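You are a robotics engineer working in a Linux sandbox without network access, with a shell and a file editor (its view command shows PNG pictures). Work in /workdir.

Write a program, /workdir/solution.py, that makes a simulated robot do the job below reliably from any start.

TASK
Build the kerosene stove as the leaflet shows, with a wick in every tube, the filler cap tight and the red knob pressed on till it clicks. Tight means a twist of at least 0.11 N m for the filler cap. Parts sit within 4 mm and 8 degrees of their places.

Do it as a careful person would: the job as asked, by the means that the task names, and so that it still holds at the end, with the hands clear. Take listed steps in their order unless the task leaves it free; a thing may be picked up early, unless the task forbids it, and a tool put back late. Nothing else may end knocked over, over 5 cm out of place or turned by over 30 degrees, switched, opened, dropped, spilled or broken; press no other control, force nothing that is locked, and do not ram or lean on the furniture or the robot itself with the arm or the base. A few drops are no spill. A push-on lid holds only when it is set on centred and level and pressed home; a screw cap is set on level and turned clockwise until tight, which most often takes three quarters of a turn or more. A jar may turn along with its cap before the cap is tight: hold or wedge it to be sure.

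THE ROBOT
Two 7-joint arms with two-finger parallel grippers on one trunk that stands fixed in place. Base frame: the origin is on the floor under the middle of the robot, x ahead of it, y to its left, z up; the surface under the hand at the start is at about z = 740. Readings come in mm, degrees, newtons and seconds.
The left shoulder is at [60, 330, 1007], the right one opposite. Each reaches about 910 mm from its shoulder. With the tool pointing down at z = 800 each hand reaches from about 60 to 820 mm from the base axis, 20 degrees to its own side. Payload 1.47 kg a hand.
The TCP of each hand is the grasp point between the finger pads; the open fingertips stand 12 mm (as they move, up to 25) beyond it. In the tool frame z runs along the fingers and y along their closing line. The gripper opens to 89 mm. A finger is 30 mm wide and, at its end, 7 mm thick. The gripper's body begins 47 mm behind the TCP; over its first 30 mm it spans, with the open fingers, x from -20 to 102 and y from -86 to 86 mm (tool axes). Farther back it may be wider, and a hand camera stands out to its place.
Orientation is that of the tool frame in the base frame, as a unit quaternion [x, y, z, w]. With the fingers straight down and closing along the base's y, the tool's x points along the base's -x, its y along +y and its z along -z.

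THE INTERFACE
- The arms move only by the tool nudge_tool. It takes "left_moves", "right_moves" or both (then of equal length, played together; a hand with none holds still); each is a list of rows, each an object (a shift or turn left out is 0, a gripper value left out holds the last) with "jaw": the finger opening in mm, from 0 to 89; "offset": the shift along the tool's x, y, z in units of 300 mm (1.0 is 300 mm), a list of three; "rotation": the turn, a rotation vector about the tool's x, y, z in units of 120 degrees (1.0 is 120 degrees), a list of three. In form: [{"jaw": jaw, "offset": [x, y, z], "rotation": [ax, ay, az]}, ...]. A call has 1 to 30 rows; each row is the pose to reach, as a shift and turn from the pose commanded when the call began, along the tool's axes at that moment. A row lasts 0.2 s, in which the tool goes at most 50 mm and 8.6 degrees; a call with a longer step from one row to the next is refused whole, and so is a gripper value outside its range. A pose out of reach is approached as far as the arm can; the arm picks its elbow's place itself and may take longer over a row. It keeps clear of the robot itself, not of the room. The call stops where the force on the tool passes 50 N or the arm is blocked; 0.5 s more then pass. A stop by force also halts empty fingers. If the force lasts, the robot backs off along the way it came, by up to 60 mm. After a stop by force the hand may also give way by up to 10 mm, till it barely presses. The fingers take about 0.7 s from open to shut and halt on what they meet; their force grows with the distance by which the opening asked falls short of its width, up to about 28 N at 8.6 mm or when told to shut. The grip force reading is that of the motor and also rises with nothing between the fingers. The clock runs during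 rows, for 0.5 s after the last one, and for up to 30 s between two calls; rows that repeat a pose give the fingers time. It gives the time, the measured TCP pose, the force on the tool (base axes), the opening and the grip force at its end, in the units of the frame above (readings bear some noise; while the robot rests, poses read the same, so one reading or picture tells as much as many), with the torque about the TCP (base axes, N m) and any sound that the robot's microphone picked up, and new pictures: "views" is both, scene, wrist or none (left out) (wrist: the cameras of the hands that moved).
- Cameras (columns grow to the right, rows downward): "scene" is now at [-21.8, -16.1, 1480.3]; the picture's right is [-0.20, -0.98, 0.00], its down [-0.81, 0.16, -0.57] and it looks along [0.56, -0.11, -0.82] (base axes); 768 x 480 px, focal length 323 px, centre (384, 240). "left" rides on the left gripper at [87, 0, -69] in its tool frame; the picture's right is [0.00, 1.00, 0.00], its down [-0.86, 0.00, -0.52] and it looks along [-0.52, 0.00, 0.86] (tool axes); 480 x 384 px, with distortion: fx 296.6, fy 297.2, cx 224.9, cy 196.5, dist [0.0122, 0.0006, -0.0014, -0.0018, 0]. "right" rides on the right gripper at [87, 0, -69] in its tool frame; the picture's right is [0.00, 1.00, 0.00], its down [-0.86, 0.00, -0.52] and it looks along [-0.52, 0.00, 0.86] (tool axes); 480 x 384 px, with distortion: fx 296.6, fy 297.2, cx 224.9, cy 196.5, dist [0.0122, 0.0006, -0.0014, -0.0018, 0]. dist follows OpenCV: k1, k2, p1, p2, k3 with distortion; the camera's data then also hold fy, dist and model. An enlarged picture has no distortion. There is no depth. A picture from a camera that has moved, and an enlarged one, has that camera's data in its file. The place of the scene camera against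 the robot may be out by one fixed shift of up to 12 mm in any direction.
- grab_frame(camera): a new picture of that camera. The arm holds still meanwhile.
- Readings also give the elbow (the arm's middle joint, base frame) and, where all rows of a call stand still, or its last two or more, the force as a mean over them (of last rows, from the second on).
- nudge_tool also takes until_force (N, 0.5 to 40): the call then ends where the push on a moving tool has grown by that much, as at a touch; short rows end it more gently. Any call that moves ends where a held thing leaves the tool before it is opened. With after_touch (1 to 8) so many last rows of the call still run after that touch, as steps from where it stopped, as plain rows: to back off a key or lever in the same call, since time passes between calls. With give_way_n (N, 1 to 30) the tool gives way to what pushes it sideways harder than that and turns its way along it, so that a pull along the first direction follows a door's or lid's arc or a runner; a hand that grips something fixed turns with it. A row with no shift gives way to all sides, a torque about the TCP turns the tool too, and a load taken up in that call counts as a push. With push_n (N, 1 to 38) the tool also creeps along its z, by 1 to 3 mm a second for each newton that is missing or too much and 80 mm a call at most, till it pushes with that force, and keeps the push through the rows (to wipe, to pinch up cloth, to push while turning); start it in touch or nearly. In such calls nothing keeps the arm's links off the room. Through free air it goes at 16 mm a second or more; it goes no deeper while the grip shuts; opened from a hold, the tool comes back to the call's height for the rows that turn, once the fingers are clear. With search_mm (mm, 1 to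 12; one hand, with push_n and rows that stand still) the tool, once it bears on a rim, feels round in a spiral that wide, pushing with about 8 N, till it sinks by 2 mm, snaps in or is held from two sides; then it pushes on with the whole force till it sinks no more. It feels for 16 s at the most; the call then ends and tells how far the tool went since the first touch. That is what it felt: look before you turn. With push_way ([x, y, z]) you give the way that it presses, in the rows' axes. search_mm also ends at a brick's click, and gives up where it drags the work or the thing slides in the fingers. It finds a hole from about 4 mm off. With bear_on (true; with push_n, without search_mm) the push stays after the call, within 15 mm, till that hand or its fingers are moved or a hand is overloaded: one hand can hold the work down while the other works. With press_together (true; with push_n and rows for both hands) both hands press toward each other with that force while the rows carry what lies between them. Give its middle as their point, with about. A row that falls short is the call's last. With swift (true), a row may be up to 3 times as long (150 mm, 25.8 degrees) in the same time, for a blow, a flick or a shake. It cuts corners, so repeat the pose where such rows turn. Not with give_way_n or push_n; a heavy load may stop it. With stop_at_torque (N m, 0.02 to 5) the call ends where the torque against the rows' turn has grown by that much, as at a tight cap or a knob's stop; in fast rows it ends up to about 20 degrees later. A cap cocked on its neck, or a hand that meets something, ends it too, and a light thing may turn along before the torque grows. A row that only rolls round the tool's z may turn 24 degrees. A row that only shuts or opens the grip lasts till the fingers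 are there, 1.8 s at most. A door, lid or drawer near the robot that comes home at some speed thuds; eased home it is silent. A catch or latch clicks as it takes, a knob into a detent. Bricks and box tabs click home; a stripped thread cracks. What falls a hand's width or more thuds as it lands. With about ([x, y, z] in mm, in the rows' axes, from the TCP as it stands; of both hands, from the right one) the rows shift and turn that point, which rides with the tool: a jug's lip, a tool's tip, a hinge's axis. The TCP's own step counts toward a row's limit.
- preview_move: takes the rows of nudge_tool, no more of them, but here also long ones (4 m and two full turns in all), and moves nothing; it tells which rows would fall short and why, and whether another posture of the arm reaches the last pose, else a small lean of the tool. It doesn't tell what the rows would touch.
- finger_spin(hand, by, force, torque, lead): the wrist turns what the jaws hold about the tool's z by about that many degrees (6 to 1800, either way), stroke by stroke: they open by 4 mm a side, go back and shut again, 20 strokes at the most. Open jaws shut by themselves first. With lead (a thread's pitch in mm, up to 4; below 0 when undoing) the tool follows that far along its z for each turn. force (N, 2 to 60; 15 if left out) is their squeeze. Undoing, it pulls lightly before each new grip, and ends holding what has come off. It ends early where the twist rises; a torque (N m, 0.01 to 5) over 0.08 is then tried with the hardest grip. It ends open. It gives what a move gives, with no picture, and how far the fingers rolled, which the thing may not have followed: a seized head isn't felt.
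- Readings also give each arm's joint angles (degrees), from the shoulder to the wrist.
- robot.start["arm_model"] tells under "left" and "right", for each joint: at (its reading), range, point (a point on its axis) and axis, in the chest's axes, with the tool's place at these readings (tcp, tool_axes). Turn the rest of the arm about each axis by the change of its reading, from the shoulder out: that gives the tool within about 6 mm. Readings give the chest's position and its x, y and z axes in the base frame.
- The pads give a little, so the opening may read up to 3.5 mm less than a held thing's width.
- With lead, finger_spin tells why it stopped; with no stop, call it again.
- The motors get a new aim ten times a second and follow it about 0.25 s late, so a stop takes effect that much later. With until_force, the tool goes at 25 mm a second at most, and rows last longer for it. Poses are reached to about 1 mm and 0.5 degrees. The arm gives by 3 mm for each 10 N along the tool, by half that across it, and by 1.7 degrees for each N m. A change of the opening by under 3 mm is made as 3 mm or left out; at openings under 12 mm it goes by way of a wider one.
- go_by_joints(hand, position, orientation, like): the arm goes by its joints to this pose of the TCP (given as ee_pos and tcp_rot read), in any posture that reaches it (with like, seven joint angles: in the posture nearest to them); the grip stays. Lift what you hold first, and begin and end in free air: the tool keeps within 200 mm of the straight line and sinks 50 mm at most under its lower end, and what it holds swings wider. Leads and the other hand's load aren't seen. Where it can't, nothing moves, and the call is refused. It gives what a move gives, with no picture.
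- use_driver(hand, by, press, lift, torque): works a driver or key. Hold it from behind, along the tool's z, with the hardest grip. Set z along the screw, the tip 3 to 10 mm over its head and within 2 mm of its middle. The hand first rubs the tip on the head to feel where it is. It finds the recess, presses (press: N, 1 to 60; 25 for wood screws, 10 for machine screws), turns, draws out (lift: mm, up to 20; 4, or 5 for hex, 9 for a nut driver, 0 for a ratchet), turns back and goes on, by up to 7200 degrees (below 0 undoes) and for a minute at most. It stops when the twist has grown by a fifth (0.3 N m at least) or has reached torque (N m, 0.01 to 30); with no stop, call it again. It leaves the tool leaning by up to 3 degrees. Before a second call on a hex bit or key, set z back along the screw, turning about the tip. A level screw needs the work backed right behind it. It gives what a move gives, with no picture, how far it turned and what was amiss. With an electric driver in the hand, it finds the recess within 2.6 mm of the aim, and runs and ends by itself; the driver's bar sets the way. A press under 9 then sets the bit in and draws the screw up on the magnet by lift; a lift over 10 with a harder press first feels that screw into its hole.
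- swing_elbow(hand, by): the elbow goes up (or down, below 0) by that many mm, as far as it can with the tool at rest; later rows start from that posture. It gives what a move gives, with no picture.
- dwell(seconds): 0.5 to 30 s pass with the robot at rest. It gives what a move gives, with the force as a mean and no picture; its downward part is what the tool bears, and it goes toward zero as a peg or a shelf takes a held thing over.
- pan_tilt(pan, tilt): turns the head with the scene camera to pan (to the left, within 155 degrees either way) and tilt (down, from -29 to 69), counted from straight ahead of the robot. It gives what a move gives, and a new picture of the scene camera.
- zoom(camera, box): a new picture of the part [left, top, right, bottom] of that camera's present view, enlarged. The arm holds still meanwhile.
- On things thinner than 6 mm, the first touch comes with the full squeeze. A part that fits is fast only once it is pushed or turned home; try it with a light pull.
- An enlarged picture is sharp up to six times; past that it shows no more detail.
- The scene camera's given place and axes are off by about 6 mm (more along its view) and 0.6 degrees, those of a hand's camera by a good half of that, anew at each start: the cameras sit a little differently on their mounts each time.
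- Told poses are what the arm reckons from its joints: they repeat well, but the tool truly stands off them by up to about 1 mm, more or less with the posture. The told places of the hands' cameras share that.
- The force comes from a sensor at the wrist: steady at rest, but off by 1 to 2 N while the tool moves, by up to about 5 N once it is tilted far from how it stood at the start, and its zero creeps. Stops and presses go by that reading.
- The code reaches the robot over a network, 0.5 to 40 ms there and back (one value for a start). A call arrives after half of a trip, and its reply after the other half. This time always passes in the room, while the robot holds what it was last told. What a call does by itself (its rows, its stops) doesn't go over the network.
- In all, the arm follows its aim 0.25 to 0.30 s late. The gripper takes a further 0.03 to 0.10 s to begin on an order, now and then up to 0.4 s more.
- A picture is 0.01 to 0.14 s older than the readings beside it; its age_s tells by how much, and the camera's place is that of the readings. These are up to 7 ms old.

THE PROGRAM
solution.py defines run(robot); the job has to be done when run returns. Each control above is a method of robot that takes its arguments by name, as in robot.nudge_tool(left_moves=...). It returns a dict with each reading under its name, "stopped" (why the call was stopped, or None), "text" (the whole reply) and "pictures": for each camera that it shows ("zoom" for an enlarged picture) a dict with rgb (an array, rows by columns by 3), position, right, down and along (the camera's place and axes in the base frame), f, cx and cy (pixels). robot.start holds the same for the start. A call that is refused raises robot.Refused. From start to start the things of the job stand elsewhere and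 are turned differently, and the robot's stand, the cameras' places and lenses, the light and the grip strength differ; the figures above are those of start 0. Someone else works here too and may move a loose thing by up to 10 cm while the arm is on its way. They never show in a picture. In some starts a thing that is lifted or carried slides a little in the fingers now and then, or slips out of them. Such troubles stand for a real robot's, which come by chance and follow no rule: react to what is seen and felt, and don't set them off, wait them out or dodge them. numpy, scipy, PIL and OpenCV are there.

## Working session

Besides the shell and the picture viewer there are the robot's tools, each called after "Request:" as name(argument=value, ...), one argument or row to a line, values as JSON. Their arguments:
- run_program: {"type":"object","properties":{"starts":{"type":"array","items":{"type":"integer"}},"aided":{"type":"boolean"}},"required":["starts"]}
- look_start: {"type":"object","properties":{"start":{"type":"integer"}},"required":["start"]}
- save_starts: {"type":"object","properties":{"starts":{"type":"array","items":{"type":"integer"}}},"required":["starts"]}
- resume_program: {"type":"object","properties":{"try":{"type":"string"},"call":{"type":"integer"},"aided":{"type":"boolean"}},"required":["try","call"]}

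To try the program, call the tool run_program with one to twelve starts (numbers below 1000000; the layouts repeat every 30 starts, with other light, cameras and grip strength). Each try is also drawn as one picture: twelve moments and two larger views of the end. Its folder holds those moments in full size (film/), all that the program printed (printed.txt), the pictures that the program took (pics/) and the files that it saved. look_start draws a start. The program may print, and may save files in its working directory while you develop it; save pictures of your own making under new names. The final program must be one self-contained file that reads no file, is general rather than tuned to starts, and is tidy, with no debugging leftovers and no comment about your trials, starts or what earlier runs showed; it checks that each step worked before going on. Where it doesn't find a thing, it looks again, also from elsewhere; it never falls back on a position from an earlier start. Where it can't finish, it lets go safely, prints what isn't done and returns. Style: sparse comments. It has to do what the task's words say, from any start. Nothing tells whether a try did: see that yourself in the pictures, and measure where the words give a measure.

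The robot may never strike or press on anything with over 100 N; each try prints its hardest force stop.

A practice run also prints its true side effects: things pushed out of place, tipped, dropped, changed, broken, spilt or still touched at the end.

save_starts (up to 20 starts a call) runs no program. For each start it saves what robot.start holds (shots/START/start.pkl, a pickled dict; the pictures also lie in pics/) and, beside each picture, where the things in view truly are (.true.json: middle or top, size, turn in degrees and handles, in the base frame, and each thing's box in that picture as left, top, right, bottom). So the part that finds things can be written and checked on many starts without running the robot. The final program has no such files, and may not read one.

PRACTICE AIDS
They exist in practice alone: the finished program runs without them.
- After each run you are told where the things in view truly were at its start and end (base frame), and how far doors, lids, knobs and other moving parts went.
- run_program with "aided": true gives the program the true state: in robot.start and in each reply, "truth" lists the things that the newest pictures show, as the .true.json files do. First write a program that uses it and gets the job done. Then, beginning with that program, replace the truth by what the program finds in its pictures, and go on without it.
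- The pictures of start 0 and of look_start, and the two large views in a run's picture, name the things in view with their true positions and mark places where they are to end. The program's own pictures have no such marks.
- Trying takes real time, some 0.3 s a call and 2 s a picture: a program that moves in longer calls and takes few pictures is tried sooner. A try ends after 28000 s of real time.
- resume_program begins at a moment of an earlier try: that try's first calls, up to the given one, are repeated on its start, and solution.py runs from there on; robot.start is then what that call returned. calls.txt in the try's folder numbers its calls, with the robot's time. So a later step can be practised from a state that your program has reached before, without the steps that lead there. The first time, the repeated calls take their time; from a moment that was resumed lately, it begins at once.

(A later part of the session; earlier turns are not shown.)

```bash
cd /workdir && cat src/60_build.py
```

```text
# ---------------------------------------------------------------- planning

ANGLES = np.arange(0, 360, 10)
STEEPEST = 62

# What pushes, as cost, roll, opening and offset of the hand: the back of the shut fingers, or the edge of one.
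FINGER_BACKS = [(0.4 * abs(x), roll, 0, x, 0) for roll in (90, -90) for x in (0, 13, -13)]
FINGER_EDGES = [(10, 90 - 90 * edge, opening, 11 * edge, finger * (opening / 2 + 6.5))
                for edge, finger, opening in itertools.product((1, -1), (1, -1), (27, 60))]
PUSH_LEANS = [(0, 0)] + [polar(amount, toward) for amount in (15, 30) for toward in range(0, 360, 90)]


def tight_cost(gap, slack, tool):
    """How much a tool pose suffers from little room, little reach and its slant."""
    if gap < 1 or slack < 3:
        return np.inf
    return 0.6 * max(0, 7 - gap) ** 2 + 0.25 * max(0, 45 - slack) + 0.175 * slant(tool)


def parting(grip):
    """The opening that lets go."""
    return max(12.0, grip.width + 7)


def withdrawn(kind, pose, grip, tool):
    """The tool drawn back from a grasp until the fingers are well clear of the part."""
    axis = pose[:3, 2] * np.sign(-pose[:3, 2] @ tool[:3, 2])
    way = axis if grip.offset or axis[2] > 0.9 else UP
    corners = carry(tool, [[x, 0, fingertip(grip.width)] for x in (-15.5, 15.5)])
    return shift(*way * ((carry(pose, kind.shape.cloud) @ way).max() - (corners @ way).min() + 22)) @ tool


@dataclass
class Plan:
    """Take is the tool in the frame of the part at pose. A stopover is a goal on the table instead of the seat."""
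    cost: float
    arm: Arm
    pose: np.ndarray
    grip: Grip
    take: np.ndarray
    opening: float
    put: np.ndarray
    stopover: bool


class Planner:
    """Chooses hands and grasps for one part among the things on the bench."""

    def __init__(self, bench, part):
        self.bench, self.part, self.kind = bench, part, part.kind
        self.least_slack = 3 if any(arm.load is part for arm in bench.arms) else 13
        self.obstacles = bench.obstacles(part)
        self.takings, self.puttings = {}, {}

    def taking(self, arm, pose, grip, take):
        """Cost and opening of a grasp."""
        tool, options = pose @ take, [(np.inf, 0)]
        if slant(tool) > STEEPEST or arm.slack(tool) < 3:
            return options[0]
        above = withdrawn(self.kind, pose, grip, tool)
        slack, floor = min(arm.slack(tool), arm.slack(above)), max(TABLE, self.kind.shape.lowest(pose))
        for spare, cost in (16, 0), (9, 5):
            opening = max(grip.width + spare, 12)
            cost += tight_cost(self.obstacles.gap(arm, tool, opening, floor), slack, tool)
            if (cost < min(options)[0] and hand_distance(take, opening, self.kind.shape.cloud) > 1
                    and self.obstacles.gap(arm, above, opening) > 3):
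                options.append((cost, opening))
        return min(options)

    def putting(self, arm, grip, seat, tool, stopover=False):
        """Cost of a tool pose at the seat, and how far above it the part has to be let go."""
        kind, options = self.kind, [(np.inf, 0)]
        hover = shift(z=45 if stopover else kind.hovers[0]) @ tool
        slack = min(arm.slack(tool), arm.slack(hover) + 10) if slant(tool) < STEEPEST else 0
        if slack < self.least_slack:
            return options[0]
        for rise in [0] if stopover else np.linspace(0, kind.guided - 2, 1 + int(kind.guided / 5)):
            gap = self.obstacles.gap(arm, shift(z=rise) @ tool, parting(grip))
            options.append((0.3 * rise + tight_cost(gap, slack, tool), rise))
            if gap > 7:
                break
        cost, rise = min(options)
        if cost < np.inf and kind.radius < 20 and not stopover:
            eye = (hover @ self.bench.cameras[arm.name].mount)[:3, 3]
            foot = carry(seat, [kind.hovers[0] * UP])
            end_on = kind.slender and norm(eye[:2] - foot[0, :2]) < 25
            cost += 12 * any(part.hides(foot, eye)[0] for part in self.bench.fitted) + 8 * end_on
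        return cost, rise

    def grasps(self, pose, goal):
        """Grasps, each at all angles about the axis, that are not too steep at either end; the least steep first."""
        kind, grasps = self.kind, []
        either_end = [np.eye(4), kind.flip] if lean(pose) > 45 else [np.eye(4)]
        poses = [pose @ end for end in either_end[:1 + kind.reversible]]
        for pose, end, grip in itertools.product(poses, either_end[:1 + (kind.telltale is not None)], kind.grips):
            if 45 < lean(pose) < 135:
                end = end @ turn(z=np.angle((pose @ end)[2, :2] @ [1, 1j], deg=True))
            for tilt, side in itertools.product(grip.tilts, (1, -1) if grip.offset else (1,)):
                takes = [end @ turn(z=angle) @ grip.pose(tilt, side) for angle in ANGLES]
                slants = [min(slant(place @ take) for take in takes) for place in (pose, goal)]
                if max(slants) < STEEPEST:
                    grasps.append((grip.cost + 3 * (tilt < 0), 0.175 * sum(slants), pose, grip, takes))
        return sorted(grasps, key=lambda grasp: grasp[0] + grasp[1])

    def plans(self, start, goal, stopover=False, wanted=2):
        """Ways to take the part from one pose to another, the best first."""
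        plans = []
        for (base, least, pose, grip, takes), arm in itertools.product(self.grasps(start, goal), self.bench.arms):
            base += 0.02 * max(0, 150 - arm.side * pose[1, 3])
            if sum(plan.cost < base + least for plan in plans) >= wanted:
                continue
            key = arm, grip, (pose @ takes[0]).tobytes()
            if key not in self.takings:
                self.takings[key] = np.transpose([self.taking(arm, pose, grip, take) for take in takes])
            starts, openings = self.takings[key]
            if starts.min() == np.inf:
                continue
            key = arm, grip, (goal @ takes[0]).round(3).tobytes()
            if key not in self.puttings:
                self.puttings[key] = [self.putting(arm, grip, goal, goal @ take, stopover)[0] for take in takes]
            ends = self.puttings[key]
            here, there = (np.array([arm.winding(place @ take) for take in takes]) for place in (pose, goal))
            costs = (base + (starts + 0.01 * np.abs(here - arm.winding(arm.aim)))[:, None] + ends
                     + 0.03 * np.abs(here[:, None] - there))
            if self.kind.period:
                costs[(ANGLES[:, None] - ANGLES) % self.kind.period > 0] = np.inf
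            i, j = np.unravel_index(costs.argmin(), costs.shape)
            if costs[i, j] < np.inf:
                plans.append(Plan(costs[i, j], arm, pose, grip, takes[i], openings[i], goal @ takes[j], stopover))
        return sorted(plans, key=lambda plan: plan.cost)

    def stopovers(self, seat):
        """Ways to set the part down so that it can go on to the seat, or be stood up, or at least has more room."""
        kind, pose, others = self.kind, self.part.pose, []
        rests = [kind.rest()]
        if kind.may_lie and lean(pose) > 45:
            rests += [kind.rest(90, angle) for angle in range(0, 360, 45)]
        if kind.tumbles and lean(pose) > 130:
            rests.append(kind.rest(180))
        for spot in self.bench.clearings(self.part):
            plans = []
            for rest in rests:
                there = shift(*spot) @ rest
                for plan in self.plans(pose, there, True, 1)[:1]:
                    others.append((plan, spot, there))
                    for onward in self.plans(there, seat, False, 1)[:1]:
                        plans.append(replace(plan, cost=plan.cost + onward.cost))
            yield from sorted(plans, key=lambda plan: plan.cost)
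        others.sort(key=lambda other: other[0].cost)
        for plan, spot, there in others:
            upright = shift(*spot) @ rests[0]
            if lean(there) > 45 and self.plans(upright, seat, False, 1) and self.plans(there, upright, True, 1):
                yield plan
        yield from (plan for plan, spot, _ in others if norm(spot[:2] - self.part.middle[:2]) > 60)

    def choose(self, seat, shun):
        """The best plan that the arm can follow; after failures the first few come last."""
        plans = self.plans(self.part.pose, seat, False, 2 + shun)[:8]
        for plan in itertools.chain(plans[shun:], plans[:shun], self.stopovers(seat)):
            log(f'plan {self.kind.name} cost {plan.cost:.1f} {plan.arm.name} slant {slant(plan.pose @ plan.take):.0f} {slant(plan.put):.0f} wind {plan.arm.winding(plan.pose @ plan.take):.0f} {plan.arm.winding(plan.put):.0f} open {plan.opening:.0f} level {plan.grip.level} stopover {plan.stopover} cpu {time.process_time():.0f}')  #DEV
            tool = plan.pose @ plan.take
            self.bench.ready(plan.arm, tool, plan.put)
            hover = shift(z=45 if plan.stopover else self.kind.hovers[0]) @ plan.put
            way = self.bench.way(plan.arm, withdrawn(self.kind, plan.pose, plan.grip, tool), plan.opening)
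            if way and plan.arm.can_follow(*way, tool, hover, plan.put):
                return plan
        return None

    def pushers(self, pose, angle, faces):
        """Cost, arm, pose and opening of a hand behind the part, to push it toward that angle."""
        cloud, way, pushers = self.part.cloud, np.r_[polar(1, angle), 0], []
        middle = carry(pose, self.kind.height / 2 * UP)
        rear = shift(*(middle - way * ((middle - cloud) @ way).max())[:2], self.kind.shape.lowest(pose))
        for (x, y), face, behind, height in itertools.product(PUSH_LEANS, faces, (20, 10), (4, 7, 11)):
            cost, roll, opening, *spot = face
            tool = (rear @ shift(*height * UP - behind * way) @ turn(z=angle + roll) @ turn(x=x) @ tool_down(0, y)
                    @ shift(*spot, -fingertip(opening)))
            soon = hand_distance(shift(*behind * way) @ tool, opening, cloud)
            if hand_distance(tool, opening, cloud) > 2:
                cost += height + 0.2 * slant(tool) + 2 * max(soon + 4, 0) * bool(opening)
                pushers += [(cost + 15 * arm.crosses(tool), arm, tool, opening) for arm in self.bench.arms]
        return pushers

    def lanes(self):
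        """The poses and directions in which a lying rod might slide out between two holders."""
        part = self.part
        holders = [thing.pose[:3, 3] for thing in self.bench.fixtures if thing.shape is self.kind.holder]
        for a, b in itertools.permutations(holders, 2):
            across, off = (b - a) / norm(b - a), (part.middle - (a + b) / 2) * [1, 1, 0]
            if norm(b - a) < 50 and norm(off) < 22 and abs(off @ across) < 12 and abs(part.pose[:3, 2] @ across) < 0.75:
                angle = np.degrees(np.arctan2(across[0], -across[1]))
                yield shift(*(a + b) / 2 + off - across * (off @ across)) @ self.kind.rest(90, angle), angle

    def room(self, pose):
        """How free the part would lie, and how deep it would reach into something."""
        things, boards = self.obstacles.rooms(self.kind, pose)
        room = min(things[3], max(things[0] - 15, things[-1]), 75) + 1.5 * min(boards[3:].min(), 18)
        return room, max(0, -things.min(), -boards.min() - 5.5)

    def shove(self, pose, angle, faces):
        """Each hand's push toward that angle that frees the part most, as a pusher and its shift."""
        floor, farthest = self.kind.shape.lowest(pose), max(20, self.bench.outside(self.part.middle) + 5)
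        pushers, (now, overlap), options = self.pushers(pose, angle, faces), self.room(pose), []
        for length in range(0, 190, 10):
            step, pushed = shift(*polar(length, angle)), shift(*polar(max(length - 10, 0), angle))
            end, (room, clash) = carry(pushed, self.part.middle), self.room(pushed @ pose)
            beyond = self.bench.outside(end) - farthest
            if clash > overlap + 2 or beyond > 50:
                break
            pushers = [(cost, arm, tool, opening) for cost, arm, tool, opening in pushers
                       if min(arm.slack(step @ tool), arm.slack(shift(z=70) @ step @ tool)) > 10
                       and self.obstacles.gap(arm, step @ tool, opening, floor) > (1.2 if opening else 2.5)]
            if room > now + 8 and (beyond <= 0 or self.bench.on_bare_table(end)):
                options += [(cost + 0.1 * length + 0.5 * max(beyond, 0) - room, *pusher, step)
                            for cost, *pusher in pushers]
        return {option[1]: option for option in sorted(options, key=lambda option: -option[0])}.values()

    def shoves(self):
        """The ways to push the part free, the best first."""
        pose, lying = self.part.pose, lean(self.part.pose) > 45
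        lengthwise = np.angle(pose[:2, 2] @ [1, 1j], deg=True)
        ways = [(pose, lengthwise + angle, FINGER_BACKS) for angle in range(0, 360, 90 if lying else 45)]
        if lying and self.kind.slender:
            ways += [(*lane, FINGER_EDGES) for lane in [(pose, lengthwise), (pose, lengthwise + 180), *self.lanes()]]
        return sorted((shove for way in ways for shove in self.shove(*way)), key=lambda shove: shove[0])


# ---------------------------------------------------------------- assembling

STEPS = ('red knob', 'filler cap', 'wick', 'inner sleeve', 'flame spreader', 'outer sleeve', 'heat shield', 'leg',
         'pot ring')
CAP_GRIP = Grip(30, 0, 11)
CAP_ON, CAP_TIGHT = 67, 61.5
PECKS = ([(0, 0)] + [polar(1.3, angle) for angle in (0, 180, 60, 240, 120, 300)]
         + [polar(2.4, angle + half) for angle in (0, 30, 150, 60, 120, 90) for half in (0, 180)])
LEAD = 4.0
TWIST = 0.18


def held_fit(kind, arm, views, others):
    """A held part may have slid down in the fingers. It turns in them if it hangs by a wall or has met something."""
    axes, spin = shift(*carry(arm.pose, 17 * UP)) @ turn(z=heading(arm.pose)), 2 * bool(kind.period)
    taken, last = arm.pose @ arm.taken, arm.pose @ arm.hold
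    close, wide = (([3, 2, 2.5, 2.5, 2, spin], [5, 3, 5, 5, 6, 2 * spin]) if arm.grip.offset
                   else ([2.2, 1.5, 1.0, 0.5, 0.8, 0], [3, 1.5, 4, 1, 6, 0]))
    loose = bool(arm.grip.offset or arm.felt or isinstance(arm.grip, FlankGrip))
    starts = [(shift(z=-slid) @ taken, close) for slid in range(0, 21, 5)] + [(last, close), (last, wide)] * loose
    fits = [Fit(kind.shape, start, axes, doubt, views, others).search().refine() for start, doubt in starts]

    def worth(fit):
        change = inverse(axes) @ fit.pose @ inverse(taken) @ axes
        odd = 0.007 * (np.r_[change[:3, 3], turn_of(change)] / np.maximum(wide if loose else close, 0.5)) ** 2
        if change[2, 3] < 0:
            odd[2] = min(odd[2], 0.13 if kind.slender else 0.06)
        unfelt = min(0.02 * abs(arm.pose[2, 3] - fit.pose[2, 3] - arm.felt), 0.2) if arm.felt else 0
        return fit.quality() - odd.sum() - unfelt

    log('  slides', [(round(f.quality(), 2), round(float(worth(f)), 2)) for f in fits])  #DEV
    return max(fits, key=worth)


class Builder:
< truncated lines 265-411 >
...ut)
        raise Trouble(f'there is no room to take the {kind.name}')

    def shove(self, planner):
        """Pushes a part out of a tight place and looks where it has got to; tells whether there was a way."""
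        bench, part, shoves = self.bench, planner.part, planner.shoves()
        first = self.stuck % max(len(shoves), 1)
        for _, arm, tool, opening, step in shoves[first:] + shoves[:first]:
            bench.ready(arm, tool, step @ tool)
            way = bench.way(arm, shift(z=70) @ tool, opening)
            if way and arm.can_follow(*way, tool, step @ tool):
                break
        else:
            return False
        log('shove', part.kind.name, part.middle, arm.name, 'slant %.0f' % slant(tool), 'way', step[:2, 3], 'open', opening, len(shoves))  #DEV
        bench.travel(arm, shift(z=70) @ tool, opening)
        any(arm.feel(shift(z=height) @ tool, speed) for height, speed in ((5, 5), (-2.5, 1.5)))
        start = arm.pose
        if start[2, 3] < tool[2, 3] + 4:
            arm.feel(shift(z=0.3) @ step @ arm.aim, 4)
        moved = (arm.pose - start)[:3, 3]
        arm.move(shift(*70 * UP - 0.1 * moved) @ arm.aim, speed=10)
        bench.loose.remove(part)
        bench.survey([part.kind], part.middle + moved)
        self.shoved += 1
        self.stuck = self.stuck + 1 if any(norm(other.middle - part.middle) < 12 for other in bench.loose) else 0
        return True

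    def reach_for(self, arm, above, tool, sink):
        """Lowers the open fingers, a little aside if they graze something; tells whether they got there."""
        obstacles, aside = self.bench.obstacles(), np.eye(4)
        for attempt in range(3):
            arm.move(aside @ above, speed=15 if attempt else 45, rest=0)
            if not arm.feel(shift(z=-sink) @ aside @ tool, 5):
                break
            if norm((arm.pose - aside @ tool)[:3, 3]) < 3.5:
                arm.play([shift(z=0.5) @ arm.aim] * 2)
                break
            dodges = [shift(*polar(1.7, angle)) for angle in range(0, 360, 45)]
            aside = aside @ max(dodges, key=lambda dodge: obstacles.gap(arm, dodge @ arm.pose, arm.width))
            log('   dodge', aside[:2, 3])  #DEV
        else:
            return False
        if attempt:
            arm.feel(inverse(aside) @ arm.aim, 1.5)
        return True

    def pick_up(self, part, plan):
        arm, grip, kind, tool = plan.arm, plan.grip, part.kind, part.pose @ plan.take
        above = withdrawn(kind, part.pose, grip, tool)
        shallow = kind.shape is RING or isinstance(grip, FlankGrip) and kind.slender
        if not self.reach_for(arm, above, tool, 3 * shallow):
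            arm.move(above, speed=15)
            raise Trouble(f'the fingers met something on the way to the {kind.name}')
        if abs(arm.jaws(0) - grip.width) > 2.7:
            arm.jaws(plan.opening)
            arm.move(above, speed=15)
            raise Trouble(f'the fingers missed the {kind.name}')
        self.bench.loose.remove(part)
        arm.load, arm.grip, arm.felt = part, grip, None
        arm.hold = arm.taken = inverse(arm.aim) @ part.pose
        lift = part.pose[:3, 2] * (kind.holder.cloud[:, 2].max() + 22) if part.in_holder else 45 * UP
        part.in_holder = False
        arm.move(shift(*lift) @ arm.aim, speed=15, rest=0)

    def set_down(self, arm, tool):
        """Sets the held part on the table, with the tool about at that pose."""
        self.bench.travel(arm, shift(z=45) @ tool)
        if not arm.feel(shift(z=5) @ tool, 5) and not arm.feel(shift(z=-25) @ tool, 2):
            raise Trouble(f'the {arm.load.kind.name} finds no ground')
        part = self.let_go(arm)
        part.pose, part.stray, part.examined = part.flat(), True, False

    def put_aside(self, arm):
        part, tools = arm.load, []
        part.pose = arm.aim @ arm.hold
        planner, rest = Planner(self.bench, part), shift(*-part.middle[:2]) @ part.flat()
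        for spot in self.bench.clearings(part):
            poses = [shift(*spot - part.shape.lowest(rest) * UP) @ turn(z=angle) @ rest for angle in ANGLES]
            costs = [planner.putting(arm, arm.grip, pose, pose @ inverse(arm.hold), True)[0] for pose in poses]
            if min(costs) < np.inf:
                tools.append(poses[np.argmin(costs)] @ inverse(arm.hold))
                if self.bench.way(arm, shift(z=45) @ tools[-1]):
                    return self.set_down(arm, tools[-1])
        if not tools:
            raise Trouble(f'there is no place to put the {part.kind.name} aside')
        self.set_down(arm, tools[0])

    def let_go(self, arm):
        part, grip = arm.load, arm.grip
        part.pose = arm.pose @ arm.hold
        arm.load = None
        self.bench.loose.append(part)
        arm.jaws(parting(grip))
        arm.move(withdrawn(part.kind, part.pose, grip, arm.aim), speed=15)
        return part

    # -- fitting

    def measure_load(self, arm, seat):
        """Finds how the part lies in the fingers, in the same pictures as the tank."""
        part, pose = arm.load, arm.pose @ arm.hold
        point = (carry(pose, part.kind.height * UP) + seat[:3, 3]) / 2
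        views = self.bench.sight(arm, point, max(65 + 0.7 * part.kind.radius, 15 + point[2] - seat[2, 3]))
        fit = held_fit(part.kind, arm, views, self.bench.around(point, part))
        note_fit('held', fit, pose)  #DEV
        if fit.quality() < 0.3:
            raise Trouble(f'the {part.kind.name} is not as it was taken')
        arm.hold = inverse(arm.pose) @ fit.pose

    def line_up(self, arm, seat, hover):
        """Brings the held part over its seat, which is given in the tank's frame.
        Where the pictures keep disagreeing, a part held by its middle counts as it was taken."""
        tank = self.bench.tank
        for _ in range(4):
            self.measure_load(arm, tank.pose @ seat)
            goal = shift(z=hover) @ tank.pose @ seat @ inverse(arm.hold)
            miss = inverse(arm.pose @ arm.hold) @ goal @ arm.hold
            arm.move(goal, speed=10)
            if norm(miss[:3, 3]) < 3 and norm(turn_of(miss)) < 4:
                return
        if arm.grip.offset:
            raise Trouble(f'the {arm.load.kind.name} does not line up')
        arm.hold = arm.taken
        arm.move(shift(z=hover + 15) @ tank.pose @ seat @ inverse(arm.hold), speed=10)

    def best_spin(self, arm, seat):
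        """The seat turned so that the hand has most room, and how far above it the part has to be let go."""
        planner, options = Planner(self.bench, arm.load), []
        for spin in range(0, 360, planner.kind.period or 5):
            pose = self.bench.tank.pose @ seat @ turn(z=spin)
            tool = pose @ inverse(arm.hold)
            cost, rise = planner.putting(arm, arm.grip, pose, tool)
            options.append((cost + 0.03 * abs(arm.winding(tool) - arm.winding(arm.aim)), rise, spin))
        cost, rise, spin = min(options)
        log(f'spin cost {cost:.1f} rise {rise} spin {spin}')  #DEV
        if cost == np.inf:
            raise Trouble(f'the {planner.kind.name} cannot be set down as it is held')
        return seat @ turn(z=spin), rise

    def deliver(self, arm, seat):
        """Sets the held part on its seat; gives that seat as the part is turned."""
        bench, kind = self.bench, arm.load.kind

        def tool(height):
            return shift(z=height) @ bench.tank.pose @ seat @ inverse(arm.hold)

        for _ in range(3):
            hold = arm.hold
            seat, rise = self.best_spin(arm, seat)
            bench.travel(arm, tool(kind.hovers[0]))
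            self.line_up(arm, seat, kind.hovers[0])
            slid = inverse(hold) @ arm.hold
            if norm(slid[:3, 3]) < 5 and norm(turn_of(slid)) < 5:
                break
        for attempt in range(3):
            for hover in kind.hovers[1:]:
                if arm.feel(tool(hover), 5):
                    break
                self.line_up(arm, seat, hover)
            else:
                if self.lower(arm, tool(0), rise, PECKS[:(1, 7, 19, 19)[attempt + (kind.radius < 30)]]):
                    return seat
            arm.move(shift(z=tool(kind.hovers[0])[2, 3] - arm.aim[2, 3]) @ arm.aim, speed=10)
            self.line_up(arm, seat, kind.hovers[0])
        raise Trouble(f'the {kind.name} does not go onto its seat')

    def lower(self, arm, tool, rise, pecks):
        """Lowers the held part into its guide, a little aside whenever it meets the rim; tells whether it is in."""
        kind = arm.load.kind
        stages = (kind.entry + 4, 5), (max(kind.entry - 4, rise), 1.2), (rise - 1.0 * (not rise), 3)
        for i, peck in enumerate(pecks):
            aside = shift(*carry(turn(z=heading(tool)), [*peck, 0])) @ tool
            if i:
                arm.move(shift(z=tool[2, 3] + stages[0][0] - arm.aim[2, 3]) @ arm.aim, speed=5, rest=0)
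            any(arm.feel(shift(z=height) @ aside, speed) for height, speed in stages)
            height = arm.pose[2, 3] - tool[2, 3]
            log(f'lowered to {height:.1f} peck {i} off', (arm.pose - aside)[:2, 3])  #DEV
            slid, inside = (arm.pose @ (arm.taken - arm.hold))[2, 3], max(kind.guided, kind.entry - 7)
            if height <= min(inside, max(rise + 3, inside - slid)):
                return True
            arm.felt = tool[2, 3] - (tool @ arm.hold)[2, 3] + height - kind.entry
            if abs(height - kind.entry) > 4:
                break
        return False

    def sits(self, pose, seat):
        miss = inverse(self.bench.tank.pose @ seat) @ pose
        return norm(miss[:2, 3]) < 4 and -9 < miss[2, 3] < 4 and lean(miss) < 6

    def seen_seated(self, part, seat, views):
        """Tells whether the views show a part on a seat, and notes how it sits."""
        pose, spin = self.bench.tank.pose @ seat, 1.5 * bool(part.kind.period)
        near, far = (Fit(part.shape, pose, pose, doubt, views, self.bench.around(pose[:3, 3], part)).search().refine()
                     for doubt in ([1.2, 1.2, 1, 0.7, 0.7, spin], [1.5, 1.5, 6, 2, 2, spin]))
        fit, least = (far, 0.45) if far.quality() > near.quality() + 0.05 else (near, 0.3)
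        log(f'  near {near.quality():.2f} far {far.quality():.2f}')  #DEV
        note_fit('seated', fit, pose)  #DEV
        part.pose = fit.pose
        return fit.quality() > least and self.sits(fit.pose, seat)

    def check_seated(self, arm, part, seat):
        """Looks whether a part sits as it should, in doubt from all sides."""
        bench, radius = self.bench, 65 + 0.7 * part.kind.radius
        part.pose = bench.tank.pose @ seat
        if not self.seen_seated(part, seat, bench.sight(arm, part.middle, radius)):
            if not self.seen_seated(part, seat, bench.look_round(part.middle, radius)):
                raise Trouble(f'the {part.kind.name} does not sit in its place')

    def press_home(self, arm):
        start, zero = arm.aim, min(arm.read('ft_force')[2], 4)
        for depth in np.arange(2, 15, 2.0):
            arm.play([shift(z=-depth) @ start] * 2)
            self.clicked = any(sound in arm.reply['text'] for sound in ('snap', 'click'))
            if self.clicked or arm.read('ft_force')[2] - zero > 32:
                break
        arm.play([shift(z=0.5) @ arm.pose] * 2)
        if not self.clicked:
            raise Trouble('the red knob does not click')

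    # -- the filler cap

    def screw_stroke(self, neck):
        """The arm, the first tool pose and the length of the best stroke at the cap."""
        obstacles, best = self.bench.obstacles(self.part), (0, None, None, 0)
        for tilt, arm in itertools.product(CAP_GRIP.tilts, self.bench.arms):
            tools = [neck @ turn(z=-angle) @ CAP_GRIP.pose(tilt) for angle in ANGLES]
            free = [min(arm.slack(tool), arm.slack(shift(z=45) @ tool)) > 8
                    and obstacles.gap(arm, shift(z=-3) @ tool, CAP_GRIP.width + 10) > 2.5 for tool in tools] * 2
            for i, tool in enumerate(tools):
                steps = min((free[i:] + [False]).index(False) - 1, 15)
                worth = (10 * steps * (1 - abs(tilt) / 120) - 0.05 * norm(arm.aim[:3, 3] - neck[:3, 3])
                         - 0.02 * abs(arm.winding(tool) - 180 - 5 * steps) + 100)
                if steps > 1 and worth > best[0]:
                    best = worth, arm, tool, 10 * steps
        if not best[1]:
            raise Trouble('no hand can turn the filler cap')
        return best[1:]

    def stroke(self, arm, start, length, axis):
        """Turns the cap clockwise by that much at most; tells whether it bears the twist."""
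        def at(angle, sink):
            return shift(*axis[:2], -sink) @ turn(z=-angle) @ shift(*-axis[:2]) @ start

        def twist():
            return (arm.read('ft_torque') + np.cross((arm.pose[:3, 3] - axis) / 1000, arm.read('ft_force')))[2]

        zero, angle = twist(), 0
        if abs(arm.jaws(0) - CAP_GRIP.width) > 2.7:
            raise Trouble('the fingers missed the filler cap')
        while angle < length - 2:
            angles = np.linspace(angle, length, int((length - angle) / 7.5) + 2)[1:]
            stop = arm.play([at(a, 1.2 + LEAD * a / 360) for a in angles], stop_at_torque=0.09)
            if not stop:
                break
            angle = max(angle, (heading(start) - heading(arm.pose) + 20) % 360 - 20)
            sink = start[2, 3] - arm.pose[2, 3]
            for _ in range(8):
                angle += 1.5
                arm.play([at(angle, sink)] * 3)
                log(f'   twist {twist() - zero:.3f}')  #DEV
                if twist() - zero > TWIST:
                    return True
        return False

    def tighten(self, cap):
        bench, seat = self.bench, self.seats(cap.kind)[0]
        arm, start, length = self.screw_stroke(bench.tank.pose @ seat)
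        log('stroke', arm.name, slant(start), arm.winding(start), length)  #DEV
        bench.ready(arm)
        bench.travel(arm, shift(z=45) @ start, 40)
        start = inverse(bench.tank.pose) @ start
        bench.sight(arm, cap.middle, 80)
        start, axis = bench.tank.pose @ start, (bench.tank.pose @ seat)[:3, 3]
        arm.move(shift(z=45) @ start)
        if arm.feel(start, 5):
            raise Trouble('the fingers met something on the way to the filler cap')
        for _ in range(int(1500 / length) + 1):
            try:
                if self.stroke(arm, start, length, axis):
                    break
            finally:
                arm.jaws(40)
            arm.move(start)
        else:
            raise Trouble('the filler cap does not get tight')
        arm.move(shift(z=45) @ arm.aim, speed=15)
        self.check_seated(arm, cap, shift(z=CAP_TIGHT - CAP_ON) @ seat)

    def robot_time(self):  #DEV
        return max(a.reply['time'] for a in self.bench.arms)  #DEV


def run(robot):
    builder = Builder(robot)
    try:
        builder.build()
    except (Hopeless, *builder.mishaps) as trouble:
        print(f'Stopping: {trouble}.')
    builder.finish()
```

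```bash
cd /workdir && sed -n 262,414p src/60_build.py
```

```text
class Builder:
    def __init__(self, robot):
        self.bench = Bench(robot)
        self.mishaps = Trouble, robot.Refused, ValueError
        self.part = None
        self.failures = self.searches = self.shoved = self.stuck = 0
        self.clicked = False

    # -- the order of things

    def build(self):
        for arm in self.bench.arms:
            with contextlib.suppress(*self.mishaps):
                arm.move(arm.within_reach(shift(z=max(0, 1130 - arm.aim[2, 3])) @ arm.aim))
                arm.untwist()
        self.persist(self.bench.get_bearings)
        for kind in (KINDS[name] for name in STEPS):
            while self.free_seats(kind):
                self.persist(functools.partial(self.mount, kind), kind)

    def persist(self, step, kind=None):
        """Does a step; after a mishap it gets clear, looks again and has another go."""
        self.part, self.searches, self.shoved, self.stuck = None, 0, 0, 0
        for self.failures in range(9):
            log(f'==== {kind and kind.name} go {self.failures} t {self.robot_time():.0f} cpu {time.process_time():.0f}')  #DEV
            try:
                if self.failures:
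                    self.recover(kind)
                return step()
            except self.mishaps as trouble:
                log('TROUBLE', trouble, '' if isinstance(trouble, Trouble) else __import__('traceback').format_exc())  #DEV
                print(f'Trying again: {trouble}.')
        raise Hopeless('it failed again and again')

    def get_clear(self, keep_load):
        for arm in self.bench.arms:
            if arm.aim[2, 3] < 1040:
                arm.feel(arm.within_reach(shift(z=55) @ arm.aim), 8, 12)
            if arm.load and not keep_load:
                self.put_aside(arm)
            if not arm.load and arm.width < 20:
                arm.jaws(30)

    def recover(self, kind):
        """Gets the hands clear and finds out where the part in work has got to."""
        bench, part = self.bench, self.part
        self.get_clear(keep_load=self.failures % 2)
        if kind is None:
            return
        bench.find_tank(bench.look_over_table())
        if any(arm.load for arm in bench.arms):
            return
        seat, spot = self.free_seats(kind)[0], part and part.middle
        point = carry(bench.tank.pose @ seat, kind.height / 2 * UP)
        at_seat = part is not None and norm(spot[:2] - point[:2]) < 40
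        if part in bench.loose and (at_seat or self.failures > 1):
            bench.loose.remove(part)
        if at_seat and self.seen_seated(part, seat, bench.look_round(point, 65 + 0.7 * kind.radius)):
            bench.loose.append(part)
        else:
            bench.survey([kind], spot)
            self.searches += bench.missing(kind) == len(self.free_seats(kind))
            if self.searches > 1:
                raise Hopeless(f'the {kind.name} is nowhere to be seen')

    def finish(self):
        """Lets go, clears the hands away and says what is left to do."""
        with contextlib.suppress(*self.mishaps):
            self.get_clear(keep_load=False)
        for arm in self.bench.arms:
            with contextlib.suppress(*self.mishaps):
                self.bench.park(arm)
        fitted = [part.kind.name for part in self.bench.fitted]
        undone = {name: KINDS[name].count - fitted.count(name) for name in STEPS}
        undone = [f'{count} x {name}' for name, count in undone.items() if count]
        print(f'Not done: {", ".join(undone)}.' if undone else 'The stove is built.')

    def seats(self, kind):
        """Where the parts of a kind belong, in the tank's frame."""
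        def fitted(name):
            return [part.seat for part in self.bench.fitted if part.kind.name == name]

        if kind.name == 'flame spreader':
            return [shift(*carry(fitted('inner sleeve')[0], 85 * UP)[:2], 148)]
        if kind.name == 'pot ring':
            tips = np.array([carry(seat, 130 * UP)[:2] for seat in fitted('leg')])
            middle = tips.mean(0)
            return [shift(*middle, 180) @ turn(z=np.angle((((tips - middle) @ [1, 1j]) ** 3).sum(), deg=True) / 3)]
        radius, angles, z = {
            'red knob': (RIM_CIRCLE, [0], 65), 'filler cap': (RIM_CIRCLE, [NECK_ANGLE], CAP_ON),
            'wick': (WICK_CIRCLE, TUBE_ANGLES, 71), 'inner sleeve': (0, [0], 71), 'outer sleeve': (0, [0], 63),
            'heat shield': (0, [0], 55), 'leg': (LEG_CIRCLE, SOCKET_ANGLES, 55)}[kind.name]
        return [shift(*polar(radius, angle), z) for angle in angles]

    def free_seats(self, kind):
        """The farthest first."""
        taken = [part.seat for part in self.bench.fitted if part.kind is kind]
        free = [seat for seat in self.seats(kind) if all(norm(seat[:2, 3] - other[:2, 3]) > 10 for other in taken)]
        return sorted(free, key=lambda seat: -(self.bench.tank.pose @ seat)[0, 3])

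    def mount(self, kind):
        """Fits one more part of a kind."""
        bench = self.bench
        placed = [part for part, seat in itertools.product(bench.loose, self.free_seats(kind))
                  if part.kind is kind and self.sits(part.pose, seat) and (self.clicked or kind.name != 'red knob')]
        self.part = part = placed[0] if placed else self.place(kind, self.free_seats(kind)[0])
        if kind.name == 'filler cap':
            self.tighten(part)
        part.seat = inverse(bench.tank.pose) @ part.pose
        bench.loose.remove(part)
        bench.fitted.append(part)

    def place(self, kind, seat):
        held = [arm for arm in self.bench.arms if arm.load]
        arm = held[0] if held else self.fetch(kind, self.bench.tank.pose @ seat)
        seat = self.deliver(arm, seat)
        if kind.name == 'red knob':
            self.press_home(arm)
        part = self.let_go(arm)
        self.check_seated(arm, part, seat)
        return part

    # -- picking up and setting aside

    def fetch(self, kind, seat):
        """Picks a part up so that it can go on its seat; gives the arm that holds it."""
        for _ in range(7):
            parts = [part for part in self.bench.loose if part.kind is kind]
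            if not parts:
                raise Trouble(f'no {kind.name} is to be seen')
            for self.part in sorted(parts, key=lambda part: (part.in_holder, norm(part.pose[:2, 3] - seat[:2, 3]))):
                planner = Planner(self.bench, self.part)
                plan = planner.choose(seat, self.failures // 2)
                if plan:
                    break
            if self.part.stray and (not plan or self.failures > 2 + self.shoved) and self.shove(planner):
                continue
            if not plan:
                raise Trouble(f'no hand can bring the {kind.name} to its place')
            arm, part = plan.arm, self.part
            part.pose = plan.pose
            self.bench.travel(arm, withdrawn(kind, part.pose, plan.grip, part.pose @ plan.take), plan.opening)
            self.bench.refit(part, arm)
            if planner.taking(arm, part.pose, plan.grip, plan.take)[0] < np.inf:
                self.pick_up(part, plan)
                if not plan.stopover:
                    return arm
                self.set_down(arm, plan.put)
        raise Trouble(f'there is no room to take the {kind.name}')

    def shove(self, planner):
```

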